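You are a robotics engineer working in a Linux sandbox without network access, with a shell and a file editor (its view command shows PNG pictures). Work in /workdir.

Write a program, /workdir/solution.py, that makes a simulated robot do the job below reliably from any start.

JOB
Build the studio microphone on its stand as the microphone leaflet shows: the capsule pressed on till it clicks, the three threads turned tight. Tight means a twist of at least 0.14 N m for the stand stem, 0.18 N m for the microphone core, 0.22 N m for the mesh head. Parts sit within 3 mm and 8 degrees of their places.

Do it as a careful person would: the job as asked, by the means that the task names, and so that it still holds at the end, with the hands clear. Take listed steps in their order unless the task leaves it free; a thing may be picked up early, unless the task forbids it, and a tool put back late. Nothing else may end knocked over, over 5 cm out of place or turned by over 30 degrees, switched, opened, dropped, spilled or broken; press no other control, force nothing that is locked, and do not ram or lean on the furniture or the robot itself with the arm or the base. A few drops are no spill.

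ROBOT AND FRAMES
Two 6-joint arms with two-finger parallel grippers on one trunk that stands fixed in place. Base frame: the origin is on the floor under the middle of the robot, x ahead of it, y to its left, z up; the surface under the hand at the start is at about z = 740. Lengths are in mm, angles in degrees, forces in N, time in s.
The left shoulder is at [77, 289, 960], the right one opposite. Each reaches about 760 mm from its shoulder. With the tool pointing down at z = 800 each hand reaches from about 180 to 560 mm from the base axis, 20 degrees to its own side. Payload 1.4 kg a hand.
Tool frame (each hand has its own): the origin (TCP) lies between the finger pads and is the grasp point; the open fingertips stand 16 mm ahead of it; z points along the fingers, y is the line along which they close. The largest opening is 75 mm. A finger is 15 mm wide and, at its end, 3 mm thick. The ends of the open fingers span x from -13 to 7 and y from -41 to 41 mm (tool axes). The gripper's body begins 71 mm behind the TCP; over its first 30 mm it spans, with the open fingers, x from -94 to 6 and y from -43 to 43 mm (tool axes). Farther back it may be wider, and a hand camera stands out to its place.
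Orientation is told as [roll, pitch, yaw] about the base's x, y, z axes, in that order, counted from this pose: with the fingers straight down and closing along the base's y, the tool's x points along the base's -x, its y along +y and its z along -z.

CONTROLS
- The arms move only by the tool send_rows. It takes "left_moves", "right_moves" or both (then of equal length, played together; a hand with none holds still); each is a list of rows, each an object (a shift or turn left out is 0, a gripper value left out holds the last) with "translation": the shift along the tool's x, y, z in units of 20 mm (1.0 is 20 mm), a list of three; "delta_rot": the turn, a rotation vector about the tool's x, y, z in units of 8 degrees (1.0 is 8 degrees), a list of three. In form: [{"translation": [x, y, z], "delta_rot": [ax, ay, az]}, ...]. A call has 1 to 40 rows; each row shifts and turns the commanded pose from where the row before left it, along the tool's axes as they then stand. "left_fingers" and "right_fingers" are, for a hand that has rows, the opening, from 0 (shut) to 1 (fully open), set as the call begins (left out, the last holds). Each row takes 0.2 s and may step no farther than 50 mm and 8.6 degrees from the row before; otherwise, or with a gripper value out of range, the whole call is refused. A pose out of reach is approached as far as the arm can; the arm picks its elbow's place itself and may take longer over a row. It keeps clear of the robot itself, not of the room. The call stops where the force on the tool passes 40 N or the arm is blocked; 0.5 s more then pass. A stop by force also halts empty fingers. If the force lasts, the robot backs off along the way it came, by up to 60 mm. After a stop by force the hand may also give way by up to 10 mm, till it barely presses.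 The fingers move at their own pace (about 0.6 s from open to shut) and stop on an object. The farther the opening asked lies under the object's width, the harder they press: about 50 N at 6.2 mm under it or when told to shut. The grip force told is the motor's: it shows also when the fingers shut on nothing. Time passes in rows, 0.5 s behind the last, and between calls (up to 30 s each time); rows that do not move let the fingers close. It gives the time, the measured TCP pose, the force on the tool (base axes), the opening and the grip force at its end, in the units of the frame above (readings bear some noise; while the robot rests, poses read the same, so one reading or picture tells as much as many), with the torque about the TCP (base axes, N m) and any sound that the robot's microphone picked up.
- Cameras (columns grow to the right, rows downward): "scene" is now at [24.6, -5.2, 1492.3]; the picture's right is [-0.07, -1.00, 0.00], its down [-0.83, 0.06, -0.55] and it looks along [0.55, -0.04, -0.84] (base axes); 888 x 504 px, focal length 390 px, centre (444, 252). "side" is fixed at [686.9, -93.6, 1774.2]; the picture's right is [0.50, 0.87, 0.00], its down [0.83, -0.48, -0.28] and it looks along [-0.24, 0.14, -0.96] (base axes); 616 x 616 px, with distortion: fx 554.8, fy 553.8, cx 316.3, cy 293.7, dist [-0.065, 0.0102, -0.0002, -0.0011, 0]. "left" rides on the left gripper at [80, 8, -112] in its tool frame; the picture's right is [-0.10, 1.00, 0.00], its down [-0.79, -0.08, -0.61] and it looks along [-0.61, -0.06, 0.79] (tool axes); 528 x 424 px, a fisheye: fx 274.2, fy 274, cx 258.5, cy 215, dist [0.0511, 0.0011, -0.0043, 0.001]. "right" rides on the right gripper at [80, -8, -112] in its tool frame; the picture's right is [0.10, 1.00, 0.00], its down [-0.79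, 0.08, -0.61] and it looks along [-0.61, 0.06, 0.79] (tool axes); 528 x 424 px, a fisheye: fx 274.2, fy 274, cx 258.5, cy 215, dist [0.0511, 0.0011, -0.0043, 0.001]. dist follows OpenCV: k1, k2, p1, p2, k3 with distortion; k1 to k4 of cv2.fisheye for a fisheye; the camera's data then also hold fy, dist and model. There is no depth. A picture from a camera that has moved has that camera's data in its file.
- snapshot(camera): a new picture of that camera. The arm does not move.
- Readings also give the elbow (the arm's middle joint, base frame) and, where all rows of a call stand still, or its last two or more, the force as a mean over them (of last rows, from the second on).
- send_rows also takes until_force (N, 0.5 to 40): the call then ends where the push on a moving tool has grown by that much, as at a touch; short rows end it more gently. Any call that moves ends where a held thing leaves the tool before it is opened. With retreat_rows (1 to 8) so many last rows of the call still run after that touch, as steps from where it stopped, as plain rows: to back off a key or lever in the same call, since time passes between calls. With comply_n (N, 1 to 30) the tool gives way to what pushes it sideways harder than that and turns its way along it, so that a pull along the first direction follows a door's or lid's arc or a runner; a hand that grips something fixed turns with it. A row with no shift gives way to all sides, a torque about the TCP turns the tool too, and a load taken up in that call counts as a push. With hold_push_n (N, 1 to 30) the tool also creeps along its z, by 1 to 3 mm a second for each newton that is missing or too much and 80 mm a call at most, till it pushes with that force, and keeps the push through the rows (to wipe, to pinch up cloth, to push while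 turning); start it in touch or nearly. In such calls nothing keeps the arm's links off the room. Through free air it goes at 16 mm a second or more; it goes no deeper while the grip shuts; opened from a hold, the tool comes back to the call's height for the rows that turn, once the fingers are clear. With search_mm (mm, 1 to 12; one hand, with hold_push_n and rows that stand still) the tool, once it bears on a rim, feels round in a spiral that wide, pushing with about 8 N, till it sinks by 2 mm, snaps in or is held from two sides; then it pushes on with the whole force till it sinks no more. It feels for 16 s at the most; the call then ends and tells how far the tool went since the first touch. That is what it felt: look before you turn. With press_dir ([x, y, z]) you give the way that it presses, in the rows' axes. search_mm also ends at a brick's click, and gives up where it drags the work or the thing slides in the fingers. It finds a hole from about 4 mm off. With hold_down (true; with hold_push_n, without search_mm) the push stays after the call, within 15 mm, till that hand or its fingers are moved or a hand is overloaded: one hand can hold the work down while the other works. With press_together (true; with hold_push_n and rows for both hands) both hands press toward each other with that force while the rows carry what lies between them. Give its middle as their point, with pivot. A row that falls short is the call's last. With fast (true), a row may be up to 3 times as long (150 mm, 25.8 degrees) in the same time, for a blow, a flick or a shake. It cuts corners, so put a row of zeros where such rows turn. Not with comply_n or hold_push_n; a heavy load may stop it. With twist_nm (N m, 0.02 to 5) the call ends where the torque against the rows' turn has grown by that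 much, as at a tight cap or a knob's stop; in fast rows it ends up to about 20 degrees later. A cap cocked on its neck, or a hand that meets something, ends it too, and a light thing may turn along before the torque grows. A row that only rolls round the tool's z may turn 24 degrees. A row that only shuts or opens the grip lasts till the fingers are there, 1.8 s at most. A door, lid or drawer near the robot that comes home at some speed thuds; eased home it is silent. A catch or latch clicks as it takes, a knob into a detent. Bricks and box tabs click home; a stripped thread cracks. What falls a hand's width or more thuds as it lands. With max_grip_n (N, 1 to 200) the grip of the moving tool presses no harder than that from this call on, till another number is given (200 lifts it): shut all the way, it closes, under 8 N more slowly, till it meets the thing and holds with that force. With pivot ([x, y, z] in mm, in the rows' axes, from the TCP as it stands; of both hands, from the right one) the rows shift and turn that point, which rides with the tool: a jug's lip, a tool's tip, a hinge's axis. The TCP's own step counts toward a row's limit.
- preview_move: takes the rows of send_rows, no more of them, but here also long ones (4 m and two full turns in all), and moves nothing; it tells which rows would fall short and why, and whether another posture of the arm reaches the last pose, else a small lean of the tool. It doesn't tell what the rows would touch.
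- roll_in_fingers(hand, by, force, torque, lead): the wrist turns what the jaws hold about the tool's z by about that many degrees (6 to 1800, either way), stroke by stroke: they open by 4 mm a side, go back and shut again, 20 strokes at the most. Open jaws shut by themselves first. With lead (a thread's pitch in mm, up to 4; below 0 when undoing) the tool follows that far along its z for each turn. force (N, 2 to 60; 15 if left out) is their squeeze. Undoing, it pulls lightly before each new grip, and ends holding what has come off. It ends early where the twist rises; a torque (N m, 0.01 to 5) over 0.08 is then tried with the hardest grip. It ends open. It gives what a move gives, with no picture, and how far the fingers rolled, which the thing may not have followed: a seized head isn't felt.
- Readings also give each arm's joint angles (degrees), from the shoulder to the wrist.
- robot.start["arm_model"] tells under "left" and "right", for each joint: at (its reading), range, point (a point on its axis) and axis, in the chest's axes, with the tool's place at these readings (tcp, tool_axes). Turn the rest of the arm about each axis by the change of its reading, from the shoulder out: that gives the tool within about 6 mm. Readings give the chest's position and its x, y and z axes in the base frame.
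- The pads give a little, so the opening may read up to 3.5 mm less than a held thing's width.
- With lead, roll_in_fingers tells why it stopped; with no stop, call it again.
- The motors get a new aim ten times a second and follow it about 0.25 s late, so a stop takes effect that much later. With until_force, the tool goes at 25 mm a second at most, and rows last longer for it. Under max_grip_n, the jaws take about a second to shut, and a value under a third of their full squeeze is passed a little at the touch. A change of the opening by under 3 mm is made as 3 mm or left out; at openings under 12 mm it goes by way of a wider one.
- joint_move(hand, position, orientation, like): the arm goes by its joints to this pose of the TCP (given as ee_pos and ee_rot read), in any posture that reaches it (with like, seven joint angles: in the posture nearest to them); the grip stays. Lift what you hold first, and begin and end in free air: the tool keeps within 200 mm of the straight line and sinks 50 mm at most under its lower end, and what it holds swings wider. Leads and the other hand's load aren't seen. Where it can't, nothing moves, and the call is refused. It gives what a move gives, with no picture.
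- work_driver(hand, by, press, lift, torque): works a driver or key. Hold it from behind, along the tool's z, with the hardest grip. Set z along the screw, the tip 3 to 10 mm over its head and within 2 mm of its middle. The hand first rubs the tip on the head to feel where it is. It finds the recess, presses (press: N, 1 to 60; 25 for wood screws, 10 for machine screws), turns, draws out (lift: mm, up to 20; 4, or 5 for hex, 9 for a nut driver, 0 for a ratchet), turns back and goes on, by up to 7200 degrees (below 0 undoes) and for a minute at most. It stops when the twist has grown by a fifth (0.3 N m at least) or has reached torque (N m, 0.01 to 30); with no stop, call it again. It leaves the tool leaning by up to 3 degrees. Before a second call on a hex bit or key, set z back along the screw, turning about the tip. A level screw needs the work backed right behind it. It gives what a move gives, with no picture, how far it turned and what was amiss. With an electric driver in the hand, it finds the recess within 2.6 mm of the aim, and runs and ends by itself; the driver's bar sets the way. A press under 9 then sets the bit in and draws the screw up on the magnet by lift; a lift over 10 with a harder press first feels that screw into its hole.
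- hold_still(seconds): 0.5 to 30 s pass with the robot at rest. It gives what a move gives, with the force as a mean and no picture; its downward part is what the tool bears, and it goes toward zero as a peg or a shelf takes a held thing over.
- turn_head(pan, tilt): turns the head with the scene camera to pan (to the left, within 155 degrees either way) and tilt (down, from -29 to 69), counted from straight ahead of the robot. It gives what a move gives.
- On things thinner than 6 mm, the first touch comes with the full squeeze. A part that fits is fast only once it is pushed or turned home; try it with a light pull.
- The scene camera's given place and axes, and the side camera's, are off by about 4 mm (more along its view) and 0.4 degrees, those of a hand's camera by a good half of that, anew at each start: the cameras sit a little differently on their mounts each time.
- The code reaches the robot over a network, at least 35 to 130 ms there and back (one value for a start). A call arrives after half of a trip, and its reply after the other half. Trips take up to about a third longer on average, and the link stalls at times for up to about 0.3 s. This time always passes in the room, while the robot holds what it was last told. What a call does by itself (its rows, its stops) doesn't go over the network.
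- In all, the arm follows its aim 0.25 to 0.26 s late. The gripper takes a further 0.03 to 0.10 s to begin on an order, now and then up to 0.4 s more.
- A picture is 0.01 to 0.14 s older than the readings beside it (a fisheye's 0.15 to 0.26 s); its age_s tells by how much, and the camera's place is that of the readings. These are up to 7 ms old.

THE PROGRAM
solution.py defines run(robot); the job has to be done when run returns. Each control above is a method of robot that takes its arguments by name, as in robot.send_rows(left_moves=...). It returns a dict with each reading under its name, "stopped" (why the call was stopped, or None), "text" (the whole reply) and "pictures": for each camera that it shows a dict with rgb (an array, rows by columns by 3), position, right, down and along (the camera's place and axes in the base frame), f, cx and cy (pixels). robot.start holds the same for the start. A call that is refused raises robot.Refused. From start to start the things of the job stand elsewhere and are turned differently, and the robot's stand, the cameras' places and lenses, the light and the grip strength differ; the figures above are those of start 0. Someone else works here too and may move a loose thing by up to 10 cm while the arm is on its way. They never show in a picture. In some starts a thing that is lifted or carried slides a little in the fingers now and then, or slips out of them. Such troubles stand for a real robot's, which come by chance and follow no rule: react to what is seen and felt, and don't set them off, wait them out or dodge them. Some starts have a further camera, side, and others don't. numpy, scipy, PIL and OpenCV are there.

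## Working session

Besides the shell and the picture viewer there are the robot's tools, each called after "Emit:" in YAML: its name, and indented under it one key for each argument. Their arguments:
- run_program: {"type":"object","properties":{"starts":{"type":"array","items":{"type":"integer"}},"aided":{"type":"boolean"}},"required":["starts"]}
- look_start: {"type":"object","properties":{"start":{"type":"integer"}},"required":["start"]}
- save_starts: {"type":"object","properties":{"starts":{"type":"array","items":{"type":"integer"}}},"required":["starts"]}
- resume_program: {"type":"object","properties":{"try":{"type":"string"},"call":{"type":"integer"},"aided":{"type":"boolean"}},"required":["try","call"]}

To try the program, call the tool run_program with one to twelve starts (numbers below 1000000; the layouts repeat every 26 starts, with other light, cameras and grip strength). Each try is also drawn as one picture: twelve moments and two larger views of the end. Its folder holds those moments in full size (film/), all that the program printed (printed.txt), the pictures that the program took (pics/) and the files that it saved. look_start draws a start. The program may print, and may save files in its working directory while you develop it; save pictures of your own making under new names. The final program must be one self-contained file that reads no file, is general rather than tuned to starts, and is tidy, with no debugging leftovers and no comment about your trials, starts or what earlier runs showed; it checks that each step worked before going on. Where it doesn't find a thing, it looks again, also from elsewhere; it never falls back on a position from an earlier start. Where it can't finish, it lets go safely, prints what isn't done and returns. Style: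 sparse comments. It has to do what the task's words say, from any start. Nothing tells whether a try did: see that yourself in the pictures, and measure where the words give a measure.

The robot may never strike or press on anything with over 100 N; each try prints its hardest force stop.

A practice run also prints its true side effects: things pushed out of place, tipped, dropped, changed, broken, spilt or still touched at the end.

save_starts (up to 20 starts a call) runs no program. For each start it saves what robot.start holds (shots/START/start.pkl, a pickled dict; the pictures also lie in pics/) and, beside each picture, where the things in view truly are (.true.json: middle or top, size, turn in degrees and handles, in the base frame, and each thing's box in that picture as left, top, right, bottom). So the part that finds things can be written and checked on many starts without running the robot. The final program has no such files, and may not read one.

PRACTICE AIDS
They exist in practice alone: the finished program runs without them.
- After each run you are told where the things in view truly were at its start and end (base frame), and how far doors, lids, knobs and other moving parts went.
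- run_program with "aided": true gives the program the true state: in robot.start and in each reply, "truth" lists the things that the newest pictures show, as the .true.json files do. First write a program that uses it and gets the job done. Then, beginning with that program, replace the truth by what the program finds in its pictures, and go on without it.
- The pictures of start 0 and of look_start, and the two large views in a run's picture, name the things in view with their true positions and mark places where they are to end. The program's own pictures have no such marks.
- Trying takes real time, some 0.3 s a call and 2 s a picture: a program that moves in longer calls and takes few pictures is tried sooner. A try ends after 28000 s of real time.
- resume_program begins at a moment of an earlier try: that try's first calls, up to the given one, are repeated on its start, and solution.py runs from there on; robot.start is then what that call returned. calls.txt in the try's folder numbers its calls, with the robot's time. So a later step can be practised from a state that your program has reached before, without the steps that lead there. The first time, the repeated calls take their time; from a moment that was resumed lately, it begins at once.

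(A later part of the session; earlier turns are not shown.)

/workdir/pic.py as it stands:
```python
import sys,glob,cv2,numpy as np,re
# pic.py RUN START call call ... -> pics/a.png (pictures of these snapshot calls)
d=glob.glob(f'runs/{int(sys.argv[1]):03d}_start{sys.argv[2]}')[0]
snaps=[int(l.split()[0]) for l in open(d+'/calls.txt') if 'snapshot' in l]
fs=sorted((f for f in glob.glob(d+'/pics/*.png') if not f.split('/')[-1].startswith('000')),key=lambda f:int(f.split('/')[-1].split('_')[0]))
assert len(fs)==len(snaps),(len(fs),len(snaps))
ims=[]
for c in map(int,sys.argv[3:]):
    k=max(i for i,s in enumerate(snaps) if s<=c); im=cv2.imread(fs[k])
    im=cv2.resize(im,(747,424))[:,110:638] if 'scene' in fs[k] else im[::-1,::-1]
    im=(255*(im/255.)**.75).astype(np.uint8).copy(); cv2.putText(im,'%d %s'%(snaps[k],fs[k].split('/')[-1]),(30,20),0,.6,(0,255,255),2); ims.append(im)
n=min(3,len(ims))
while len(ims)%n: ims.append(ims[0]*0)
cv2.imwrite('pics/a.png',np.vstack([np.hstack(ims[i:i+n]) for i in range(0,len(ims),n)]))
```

View /workdir/pics/a.png

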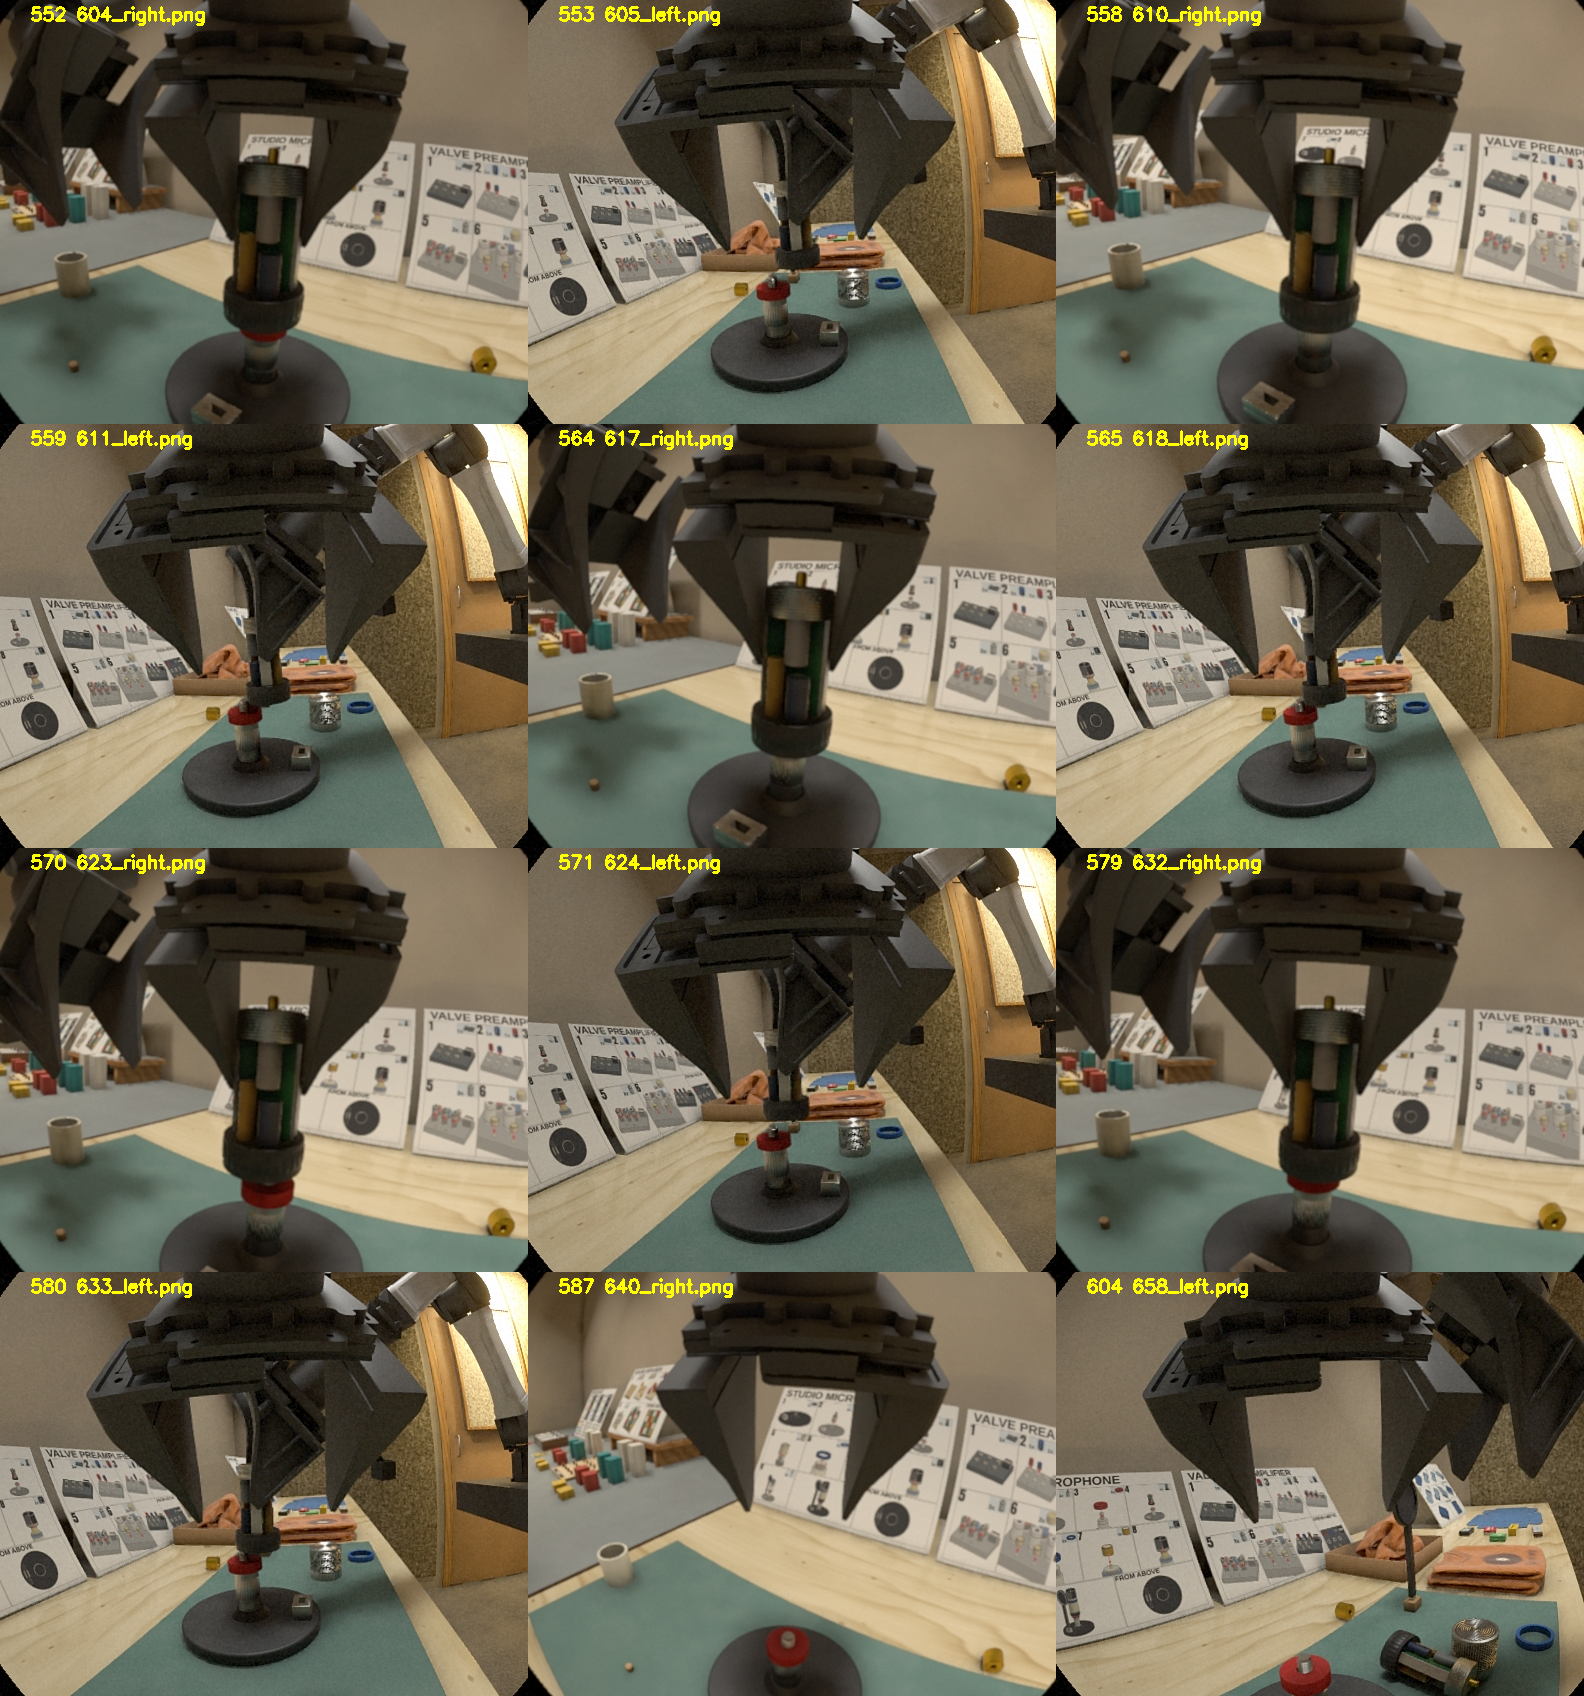

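```bash
cd /workdir && cat t69.txt; cat rp.py; sed -n 1,240p src/20_camera.py
```

```text
"""Replays look/gauge on the pictures of an unaided run (arm poses from the cameras' data)."""
from dev import *
import mic,glob,json,cv2,os
np.set_printoptions(precision=1,suppress=True,linewidth=200)
class Refused(Exception): pass
def campose(p): return pose(Rotation.from_matrix(np.array([p['right'],p['down'],p['along']]).T).as_matrix(),p['position'])
class Replay:
    Refused=Refused
    def __init__(s,run,start):
        s.d='runs/%03d_start%d/pics/'%(run,start); s.start=pickle.load(open('shots/%d/start.pkl'%start,'rb')); s.next={}; s.m={}
        s.files=sorted((os.path.basename(f)[:-4] for f in glob.glob(s.d+'*.png') if '/000' not in f),key=lambda f:int(f.split('_')[0]))
        for h in 'left','right':
            T=pose(Rotation.from_euler("xyz",s.start[h+"_ee_rot"],degrees=True).as_matrix()@TOOL_DOWN,s.start[h+'_ee_pos']); C=campose(s.start['pictures'][h])
            p=CAMERA_PLACE*[1,1 if h=='left' else -1,1]; s.m[h]=(pose(T[:3,:3].T@C[:3,:3],p),C[:3,3]-carry(T,[p])[0])
    def load(s,f):
        p=json.load(open(s.d+f+'.json')); p['rgb']=cv2.imread(s.d+f+'.png')[...,::-1].copy(); return p
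    def snapshot(s,camera): return {'pictures':{camera:s.next[camera]}}
    def turn_head(s,**k): pass
    def stage(s,J,f,opening):
        h=f.split('_')[1]; p=s.next[h]=s.load(f); a=J.arms[h=='right']; M,o=s.m[h]; T=shift(-o)@campose(p)@inverse(M)
        a.read({h+'_ee_pos':T[:3,3],h+'_ee_rot':Rotation.from_matrix(T[:3,:3]@TOOL_DOWN).as_euler('xyz',degrees=True),h+'_gripper_width':opening}); return a
def boot(run,start,upto):
    R=Replay(run,start); J=Assembly(R); R.next['scene']=R.load(R.files[0]); v=J.head_view(); b=find_board(v); J.layout,J.head=Layout(b),v.T
    v.white=board_colour(v,b); J.layout.survey(v)
    for f in R.files[2:6]:
        for a in J.arms: a.model.moved(a.home-a.q); a.q=a.home.copy()
        J.look(R.stage(J,f,75))
    return R,J
def draw(v,part,poses,centre,w=50,h=75,k=4):
    im=cv2.resize((255*(v.rgb/255)**.6).astype(np.uint8)[...,::-1],None,fx=k,fy=k,interpolation=cv2.INTER_CUBIC)
    for c in cv2.findContours(cv2.resize(v.covered,None,fx=k,fy=k),cv2.RETR_LIST,cv2.CHAIN_APPROX_NONE)[0]: cv2.polylines(im,[c],True,(255,120,0),1)
    for (p,T),col in zip(poses,[(0,255,255),(0,0,255),(0,255,0),(0,255,0),(0,255,0),(0,255,0),(0,255,0),(0,255,0)]):
        pts=showing(p,carry(inverse(T),[v.eye])[0],1.5)[0][0]
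        for u in (v.pixels(carry(T,pts))+.5)*k: cv2.circle(im,tuple(u.astype(int)),1,col,-1)
    u=((v.pixels(centre))*k).astype(int); im=cv2.copyMakeBorder(im,600,600,600,600,0); u+=600
    return im[u[1]-h*k:u[1]+h*k,u[0]-w*k:u[0]+w*k][::-1,::-1].copy()
def sheet(ims,n=4):
    ims=list(ims)
    while len(ims)%n: ims.append(ims[0]*0)
    cv2.imwrite('pics/a.png',np.vstack([np.hstack(ims[i:i+n]) for i in range(0,len(ims),n)]))


# ---------------------------------------------------------------- cameras

def sample(image, uv):
    flat = np.asarray(uv, np.float32).reshape(-1, 2)
    n = len(flat)
    rows = np.resize(flat, (max(1, -(-n // 1024)) * 1024, 2)).reshape(-1, 1024, 2)
    out = cv2.remap(image, rows, None, cv2.INTER_LINEAR, borderMode=cv2.BORDER_REPLICATE)
    return out.reshape((-1,) + image.shape[2:])[:n].reshape(uv.shape[:-1] + image.shape[2:])


class View:
    """A picture with its lens and the pose T of its camera (x right, y down, z along)."""

    def __init__(self, picture):
        self.rgb = picture["rgb"].astype(np.float32)
        axes = np.array([picture["right"], picture["down"], picture["along"]]).T
        self.T = pose(Rotation.from_matrix(axes).as_matrix(), picture["position"])
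        self.focal = np.array([picture["f"], picture.get("fy", picture["f"])])
        self.centre = np.array([picture["cx"], picture["cy"]]) - 0.5
        self.fisheye = list(picture["dist"]) if picture.get("model") == "fisheye" else None
        self.log = np.log(cv2.GaussianBlur(self.rgb, (0, 0), 0.8) + 6)
        self.green = self.log[..., 1] - self.log[..., 0]
        self.bright = self.log.mean(-1)
        self.covered = np.zeros(self.green.shape, np.uint8)
        self.range, self.screens, self.white = 520 if self.fisheye else 1300, [], None

    @cached_property
    def edges(self):
        """How sharply an edge stands out at each pixel, as a vector at twice the angle of its slope."""
        image = cv2.GaussianBlur(np.log(self.rgb + 25), (0, 0), 0.9)
        gy, gx = np.gradient(image - 0.65 * image.mean(-1, keepdims=True), axis=(0, 1))
        xx, yy, xy = dot(gx, gx), dot(gy, gy), dot(gx, gy)
        around = cv2.GaussianBlur(xx + yy, (0, 0), 3.5) + 2.5 * np.median(xx + yy)
        return np.dstack([xx - yy, 2 * xy]) / (around + 0.3 * (xx + yy))[..., None]

    @property
    def eye(self):
        return self.T[:3, 3]

    def _stretch(self, angle):
        k, a = self.fisheye, angle * angle
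        return 1 + a * (k[0] + a * (k[1] + a * (k[2] + a * k[3])))

    def lens(self, q):
        """Pixels of points given in the camera's axes."""
        if self.fisheye is None:
            return q[..., :2] / np.maximum(q[..., 2:], 1e-3) * self.focal + self.centre
        r = np.hypot(q[..., 0], q[..., 1]) + 1e-9
        angle = np.arctan2(r, q[..., 2])
        return q[..., :2] * (angle * self._stretch(angle) / r)[..., None] * self.focal + self.centre

    def pixels(self, points):
        return self.lens((points - self.eye) @ self.T[:3, :3])

    def rays(self, uv):
        xy = (uv - self.centre) / self.focal
        angle = r = norm(xy) + 1e-9
        if self.fisheye is None:
            angle = np.arctan(r)
        else:
            for _ in range(6):
                angle = r / self._stretch(angle)
        return np.concatenate([xy * (np.sin(angle) / r)[..., None], np.cos(angle)[..., None]], -1) @ self.T[:3, :3].T

    def ground(self, uv, z):
        d = self.rays(uv)
        return self.eye + d * ((z - self.eye[2]) / np.minimum(d[..., 2], -1e-3))[..., None]

    def pixel_grid(self):
        h, w = self.green.shape
        return np.stack(np.meshgrid(np.arange(w, dtype=float), np.arange(h, dtype=float)), -1)

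    def inside(self, uv, border=5):
        h, w = self.green.shape
        ok = (uv >= border).all(-1) & (uv[..., 0] < w - border) & (uv[..., 1] < h - border)
        ok &= sample(self.covered, uv) == 0
        return ok if self.fisheye is None else ok & (norm(uv - self.centre) < 305)

    def shade(self, mask, points, grow):
        """Marks in mask what a convex thing with these points covers."""
        points = points[dot(unit(points - self.eye), self.T[:3, 2]) > 0.2]
        if len(points) > 2:
            hull = cv2.convexHull(np.round(self.pixels(points)).astype(np.int32))
            cv2.fillConvexPoly(mask, hull, 255)
            cv2.polylines(mask, [hull], True, 255, 2 * grow + 1)

    def across(self, points, tangents, outward):
        """Pixels of edge points, with the picture's directions along and across each edge."""
        uv = self.pixels(points)
        along = unit(self.pixels(points + 0.1 * tangents) - uv)
        normal = along[:, ::-1] * [1, -1]
        return uv, along, normal * np.where(dot(normal, self.pixels(points + 0.1 * outward) - uv) < 0, -1, 1)[:, None]

    @staticmethod
    def profiles(image, uv, along, normal, offsets):
        line = uv[:, None] + offsets[:, None] * normal[:, None]
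        return sum(sample(image, line + k * along[:, None]) for k in (-1.5, 0, 1.5)) / 3

    def find_steps(self, image, floor, points, tangents, outward, reach):
        """Where image falls outward by most, from above floor, near each edge point."""
        uv, along, normal = self.across(points, tangents, outward)
        offsets = np.arange(-reach - 2, reach + 2.1, 0.5)
        level = self.profiles(image, uv, along, normal, offsets)
        fall = (level[:, :-8] - level[:, 8:]) * (level[:, :-8] > floor)
        uv = uv + offsets[4:-4][fall.argmax(1), None] * normal
        colour = self.profiles(self.rgb, uv, along, normal, np.arange(-3, 3.1, 0.25))
        first, last = colour[:, :3].mean(1)[:, None], colour[:, -3:].mean(1)[:, None]
        share = dot(colour - first, last - first) / (dot(last - first, last - first) + 1e-6)
        uv = uv + normal * np.clip(0.25 * (0.5 - np.clip(share, -0.2, 1.2))[:, 3:-3].sum(1), -2, 2)[:, None]
        return uv, normal, (fall.max(1) > 0.1) & self.inside(uv)

    def locate(self, outline, image, floor, covariance):
        """Refines the camera's pose on known edges, and with eight unknowns also the place of the loose ones.

        Gives the step, its covariance, which edge points were matched and which are loose.
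        """
        start, prior, step = self.T, np.linalg.inv(covariance), np.zeros(len(covariance))

        def project(points, loose, steps):
            slide = steps[..., 6:] @ np.eye(3)[:len(step) - 6]
            points = points + loose[:, None] * slide[..., None, :]
            return self.lens(carry(inverse(nudge(start, steps[..., :6])), points))

        points, _, _, loose = outline()
        seen = self.inside(self.pixels(points))
        if seen.sum() < 12:
            return step, covariance, np.zeros(len(points), bool), loose
        moved = project(points[seen], loose[seen], np.linalg.cholesky(covariance).T)
        doubt = np.percentile(np.sqrt(((moved - self.pixels(points[seen])) ** 2).sum((0, 2))), 70)
        for reach in [r for r in (32, 22, 14) if r < 3 * doubt] + [8, 5, 3, 3]:
            points, tangents, outward, loose = outline()
            slid = points + np.outer(loose, step[6:] @ np.eye(3)[:len(step) - 6])
            uv, normal, ok = self.find_steps(image, floor, slid, tangents, outward, reach)

            def misses(steps):
                return dot(project(points, loose, steps) - uv, normal)

            step, info = robust_fit(misses, step, np.full(len(step), 0.01), prior, max(0.3, reach / 5 - 0.3), 0.3 * ok)
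            self.T = nudge(start, step[:6])
        return step, np.linalg.inv(info), ok & (np.abs(misses(step)) < 0.8), loose


# ---------------------------------------------------------------- the work board

TABLE_Z, BOARD_Z = 740.0, 752.0
BOARD_HALF = np.array([135.0, 310.0])
# In the board's frame: the middle of the stand's base and of the shield's holder.
STAND, HOLDER = np.array([10.0, 0, 0]), np.array([70.0, -240, 0])
STAND_RADIUS, STAND_HEIGHT = 72.0, 14.0


def relief(xy):
    """The nearest step in the ground, at the board's rim or the stand's: how far beyond it these spots of the
    board's frame are, the way down it, and the levels above and below."""
    rim, out = np.abs(xy) - BOARD_HALF, xy - STAND[:2]
    stand = np.abs(norm(out) - STAND_RADIUS) < np.abs(rim.max(-1))
    way = np.where(stand[..., None], unit(out), np.eye(2)[rim.argmax(-1)] * np.sign(xy))
    return (np.where(stand, norm(out) - STAND_RADIUS, rim.max(-1)), way @ [X, Y], stand * STAND_HEIGHT,
            ~stand * (TABLE_Z - BOARD_Z))


def level(xy):
    on_board = (np.abs(xy[..., 0]) < BOARD_HALF[0]) & (np.abs(xy[..., 1]) < BOARD_HALF[1])
    on_stand = (xy[..., 0] - STAND[0]) ** 2 + (xy[..., 1] - STAND[1]) ** 2 < STAND_RADIUS ** 2
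    return on_stand * STAND_HEIGHT + ~on_board * (TABLE_Z - BOARD_Z)


def polyline(corners, spacing):
    """Points along a chain of corners, and the piece of line that each stands for."""
    pieces = []
    for a, b in zip(corners, corners[1:]):
        n = max(1, round(norm(b - a) / spacing))
        pieces.append((a + np.outer((np.arange(n) + 0.5) / n, b - a), np.tile((b - a) / n, (n, 1))))
    return joined(pieces)


def rectangle(half, spacing):
    signs = np.array([[1, 1, 0], [-1, 1, 0], [-1, -1, 0], [1, -1, 0], [1, 1, 0]])
    points, tangents = polyline(signs * np.r_[half, 0], spacing)
    return points, tangents, np.cross(tangents, Z)


def green_outline(board, base, eye):
    """The edges of the board's green top: its rim and, where its place is known, the stand base's outline."""
    points, tangents, outward = rectangle(BOARD_HALF, 8)
    edges = [(carry(board, points), rotate(board, tangents), rotate(board, outward), np.zeros(len(points), bool))]
    if base is not None:
        out = heading(np.arange(0, 360, 4.0))
        facing = dot(out, eye - base - 72 * out)
        for side, (r, z, fillet) in ((facing > 15, (67.5, 5.3, 5.3)), (facing < -15, (68.5, 10, 4.4))):
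            n = out[side]
            centres = base + r * n + z * Z
            bulge = unit((eye - centres)[:, 2:] * n - dot(eye - centres, n)[:, None] * Z)
            edges.append((centres + fillet * bulge, np.cross(Z, n), -bulge, np.ones(len(n), bool)))
    return joined(edges)


def board_colour(view, board):
    """The board's log colour in this picture, or None where too little of it shows."""
    x, y = grid(np.arange(-125, 126, 8.0), np.arange(-300, 301, 8.0))
    uv = view.pixels(carry(board, np.c_[x, y, 0 * x]))
    colours = sample(view.log, uv[view.inside(uv)])
    green = colours[:, 1] - colours[:, 0]
    if len(green) < 30 or np.percentile(green, 90) < 0.1:
        return None
    colours = colours[green > np.percentile(green, 90) - 0.08]
    return np.median(colours - colours.mean(1)[:, None], 0) + np.percentile(colours.mean(1), 65)


def locate_on_board(view, board, base, covariance):
    colour = board_colour(view, board)
    floor = np.inf if colour is None else colour[1] - colour[0] - 0.16
    return view.locate(lambda: green_outline(board, base, view.eye), view.green, floor, covariance)


def find_board(view):
    """The pose of the middle of the board's top in the head camera's picture, or None."""
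    place = view.ground(view.pixel_grid(), BOARD_Z)
    near = (np.abs(place[..., 0] - 500) < 350) & (np.abs(place[..., 1]) < 650)
    green = cv2.medianBlur(view.green, 5)
    mask = near & (green > np.percentile(green[near], 95) - 0.13)
    count, labels, stats, _ = cv2.connectedComponentsWithStats(
        cv2.morphologyEx(mask.astype(np.uint8), cv2.MORPH_OPEN, np.ones((3, 3))))
    if count < 2:
        return None
    top = place[labels == 1 + stats[1:, cv2.CC_STAT_AREA].argmax()]
    middle, size, yaw = cv2.minAreaRect(top[:, :2].astype(np.float32))
    if np.abs(np.sort(size) - 2 * BOARD_HALF).max() > 45:
        return None
    yaw = (yaw + (90 if size[0] > size[1] else 0) + 90) % 180 - 90
    board = pose(about(Z, yaw), [*middle, BOARD_Z])
    told = view.T
    if locate_on_board(view, board, None, np.diag([8, 8, 5, 0.4, 0.4, 1.0]) ** 2)[2].sum() < 90:
        return None
    seen = told @ inverse(view.T) @ board
    flat = pose(about(Z, bearing(seen[:3, 0])), [*seen[:2, 3], BOARD_Z])
    view.T = flat @ inverse(board) @ view.T
    return flat
```

```bash
cd /workdir && grep snapshot runs/059_start127/calls.txt | awk '{printf "%s ",$1}'; echo; grep -n "joint_move" runs/059_start127/calls.txt | awk '{printf "%s ",$1}' | cut -c1-1500
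```

```text
4 5 7 9 13 15 19 22 28 37 42 51 52 57 58 62 63 71 72 80 192 193 198 221 222 226 227 232 234 237 246 247 251 252 261 262 267 268 273 275 280 288 289 294 295 300 301 307 308 316 429 430 435 437 440 449 450 455 456 460 461 472 473 478 479 483 484 489 501 503 506 508 510 512 514 516 518 522 524 526 528 532 535 537 540 542 544 546 548 550 552 556 558 560 562 565 567 569 571 573 575 577 581 583 585 587 590 592 594 596 598 600 602 606 608 610 612 615 617 619 621 623 625 627 631 633 635 637 645 646 648 649 653 656 664 665 669 670 678 679 684 685 690 692 695 704 713 718 721 723 725 734 735 739 740 748 749 757 769 770 775 777 780 790 791 795 796 801 802 810 929 930 935 937 940 950 951 955 956 961 962 967 968 
1:1 2:2 11:11 17:17 40:40 78:78 185:185 186:186 187:187 196:196 229:229 231:231 270:270 272:272 278:278 314:314 432:432 434:434 487:487 498:498 499:499 500:500 505:505 520:520 530:530 539:539 554:554 564:564 579:579 589:589 604:604 614:614 629:629 639:639 640:640 641:641 651:651 687:687 689:689 716:716 720:720 755:755 772:772 774:774 808:808 932:932 934:934 972:972 974:974 975:975 976:976 
```

```bash
cd /workdir && python3 pic.py 59 127 435 440 449 450 472 473 483 484 489 501 646 649; sed -n 484,500p runs/059_start127/calls.txt
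```

```text
484 1027.8 s snapshot
485 1031.5 s send_rows
486 1035.2 s send_rows
487 1035.9 s joint_move
488 1038.4 s send_rows
489 1038.5 s snapshot
490 1040.9 s send_rows
491 1042.3 s send_rows
492 1045.3 s send_rows
493 1050.7 s send_rows
494 1051.9 s send_rows
495 1053.0 s send_rows
496 1055.2 s send_rows
497 1059.9 s send_rows
498 1060.8 s joint_move
499 1061.6 s joint_move
500 1062.3 s joint_move
```

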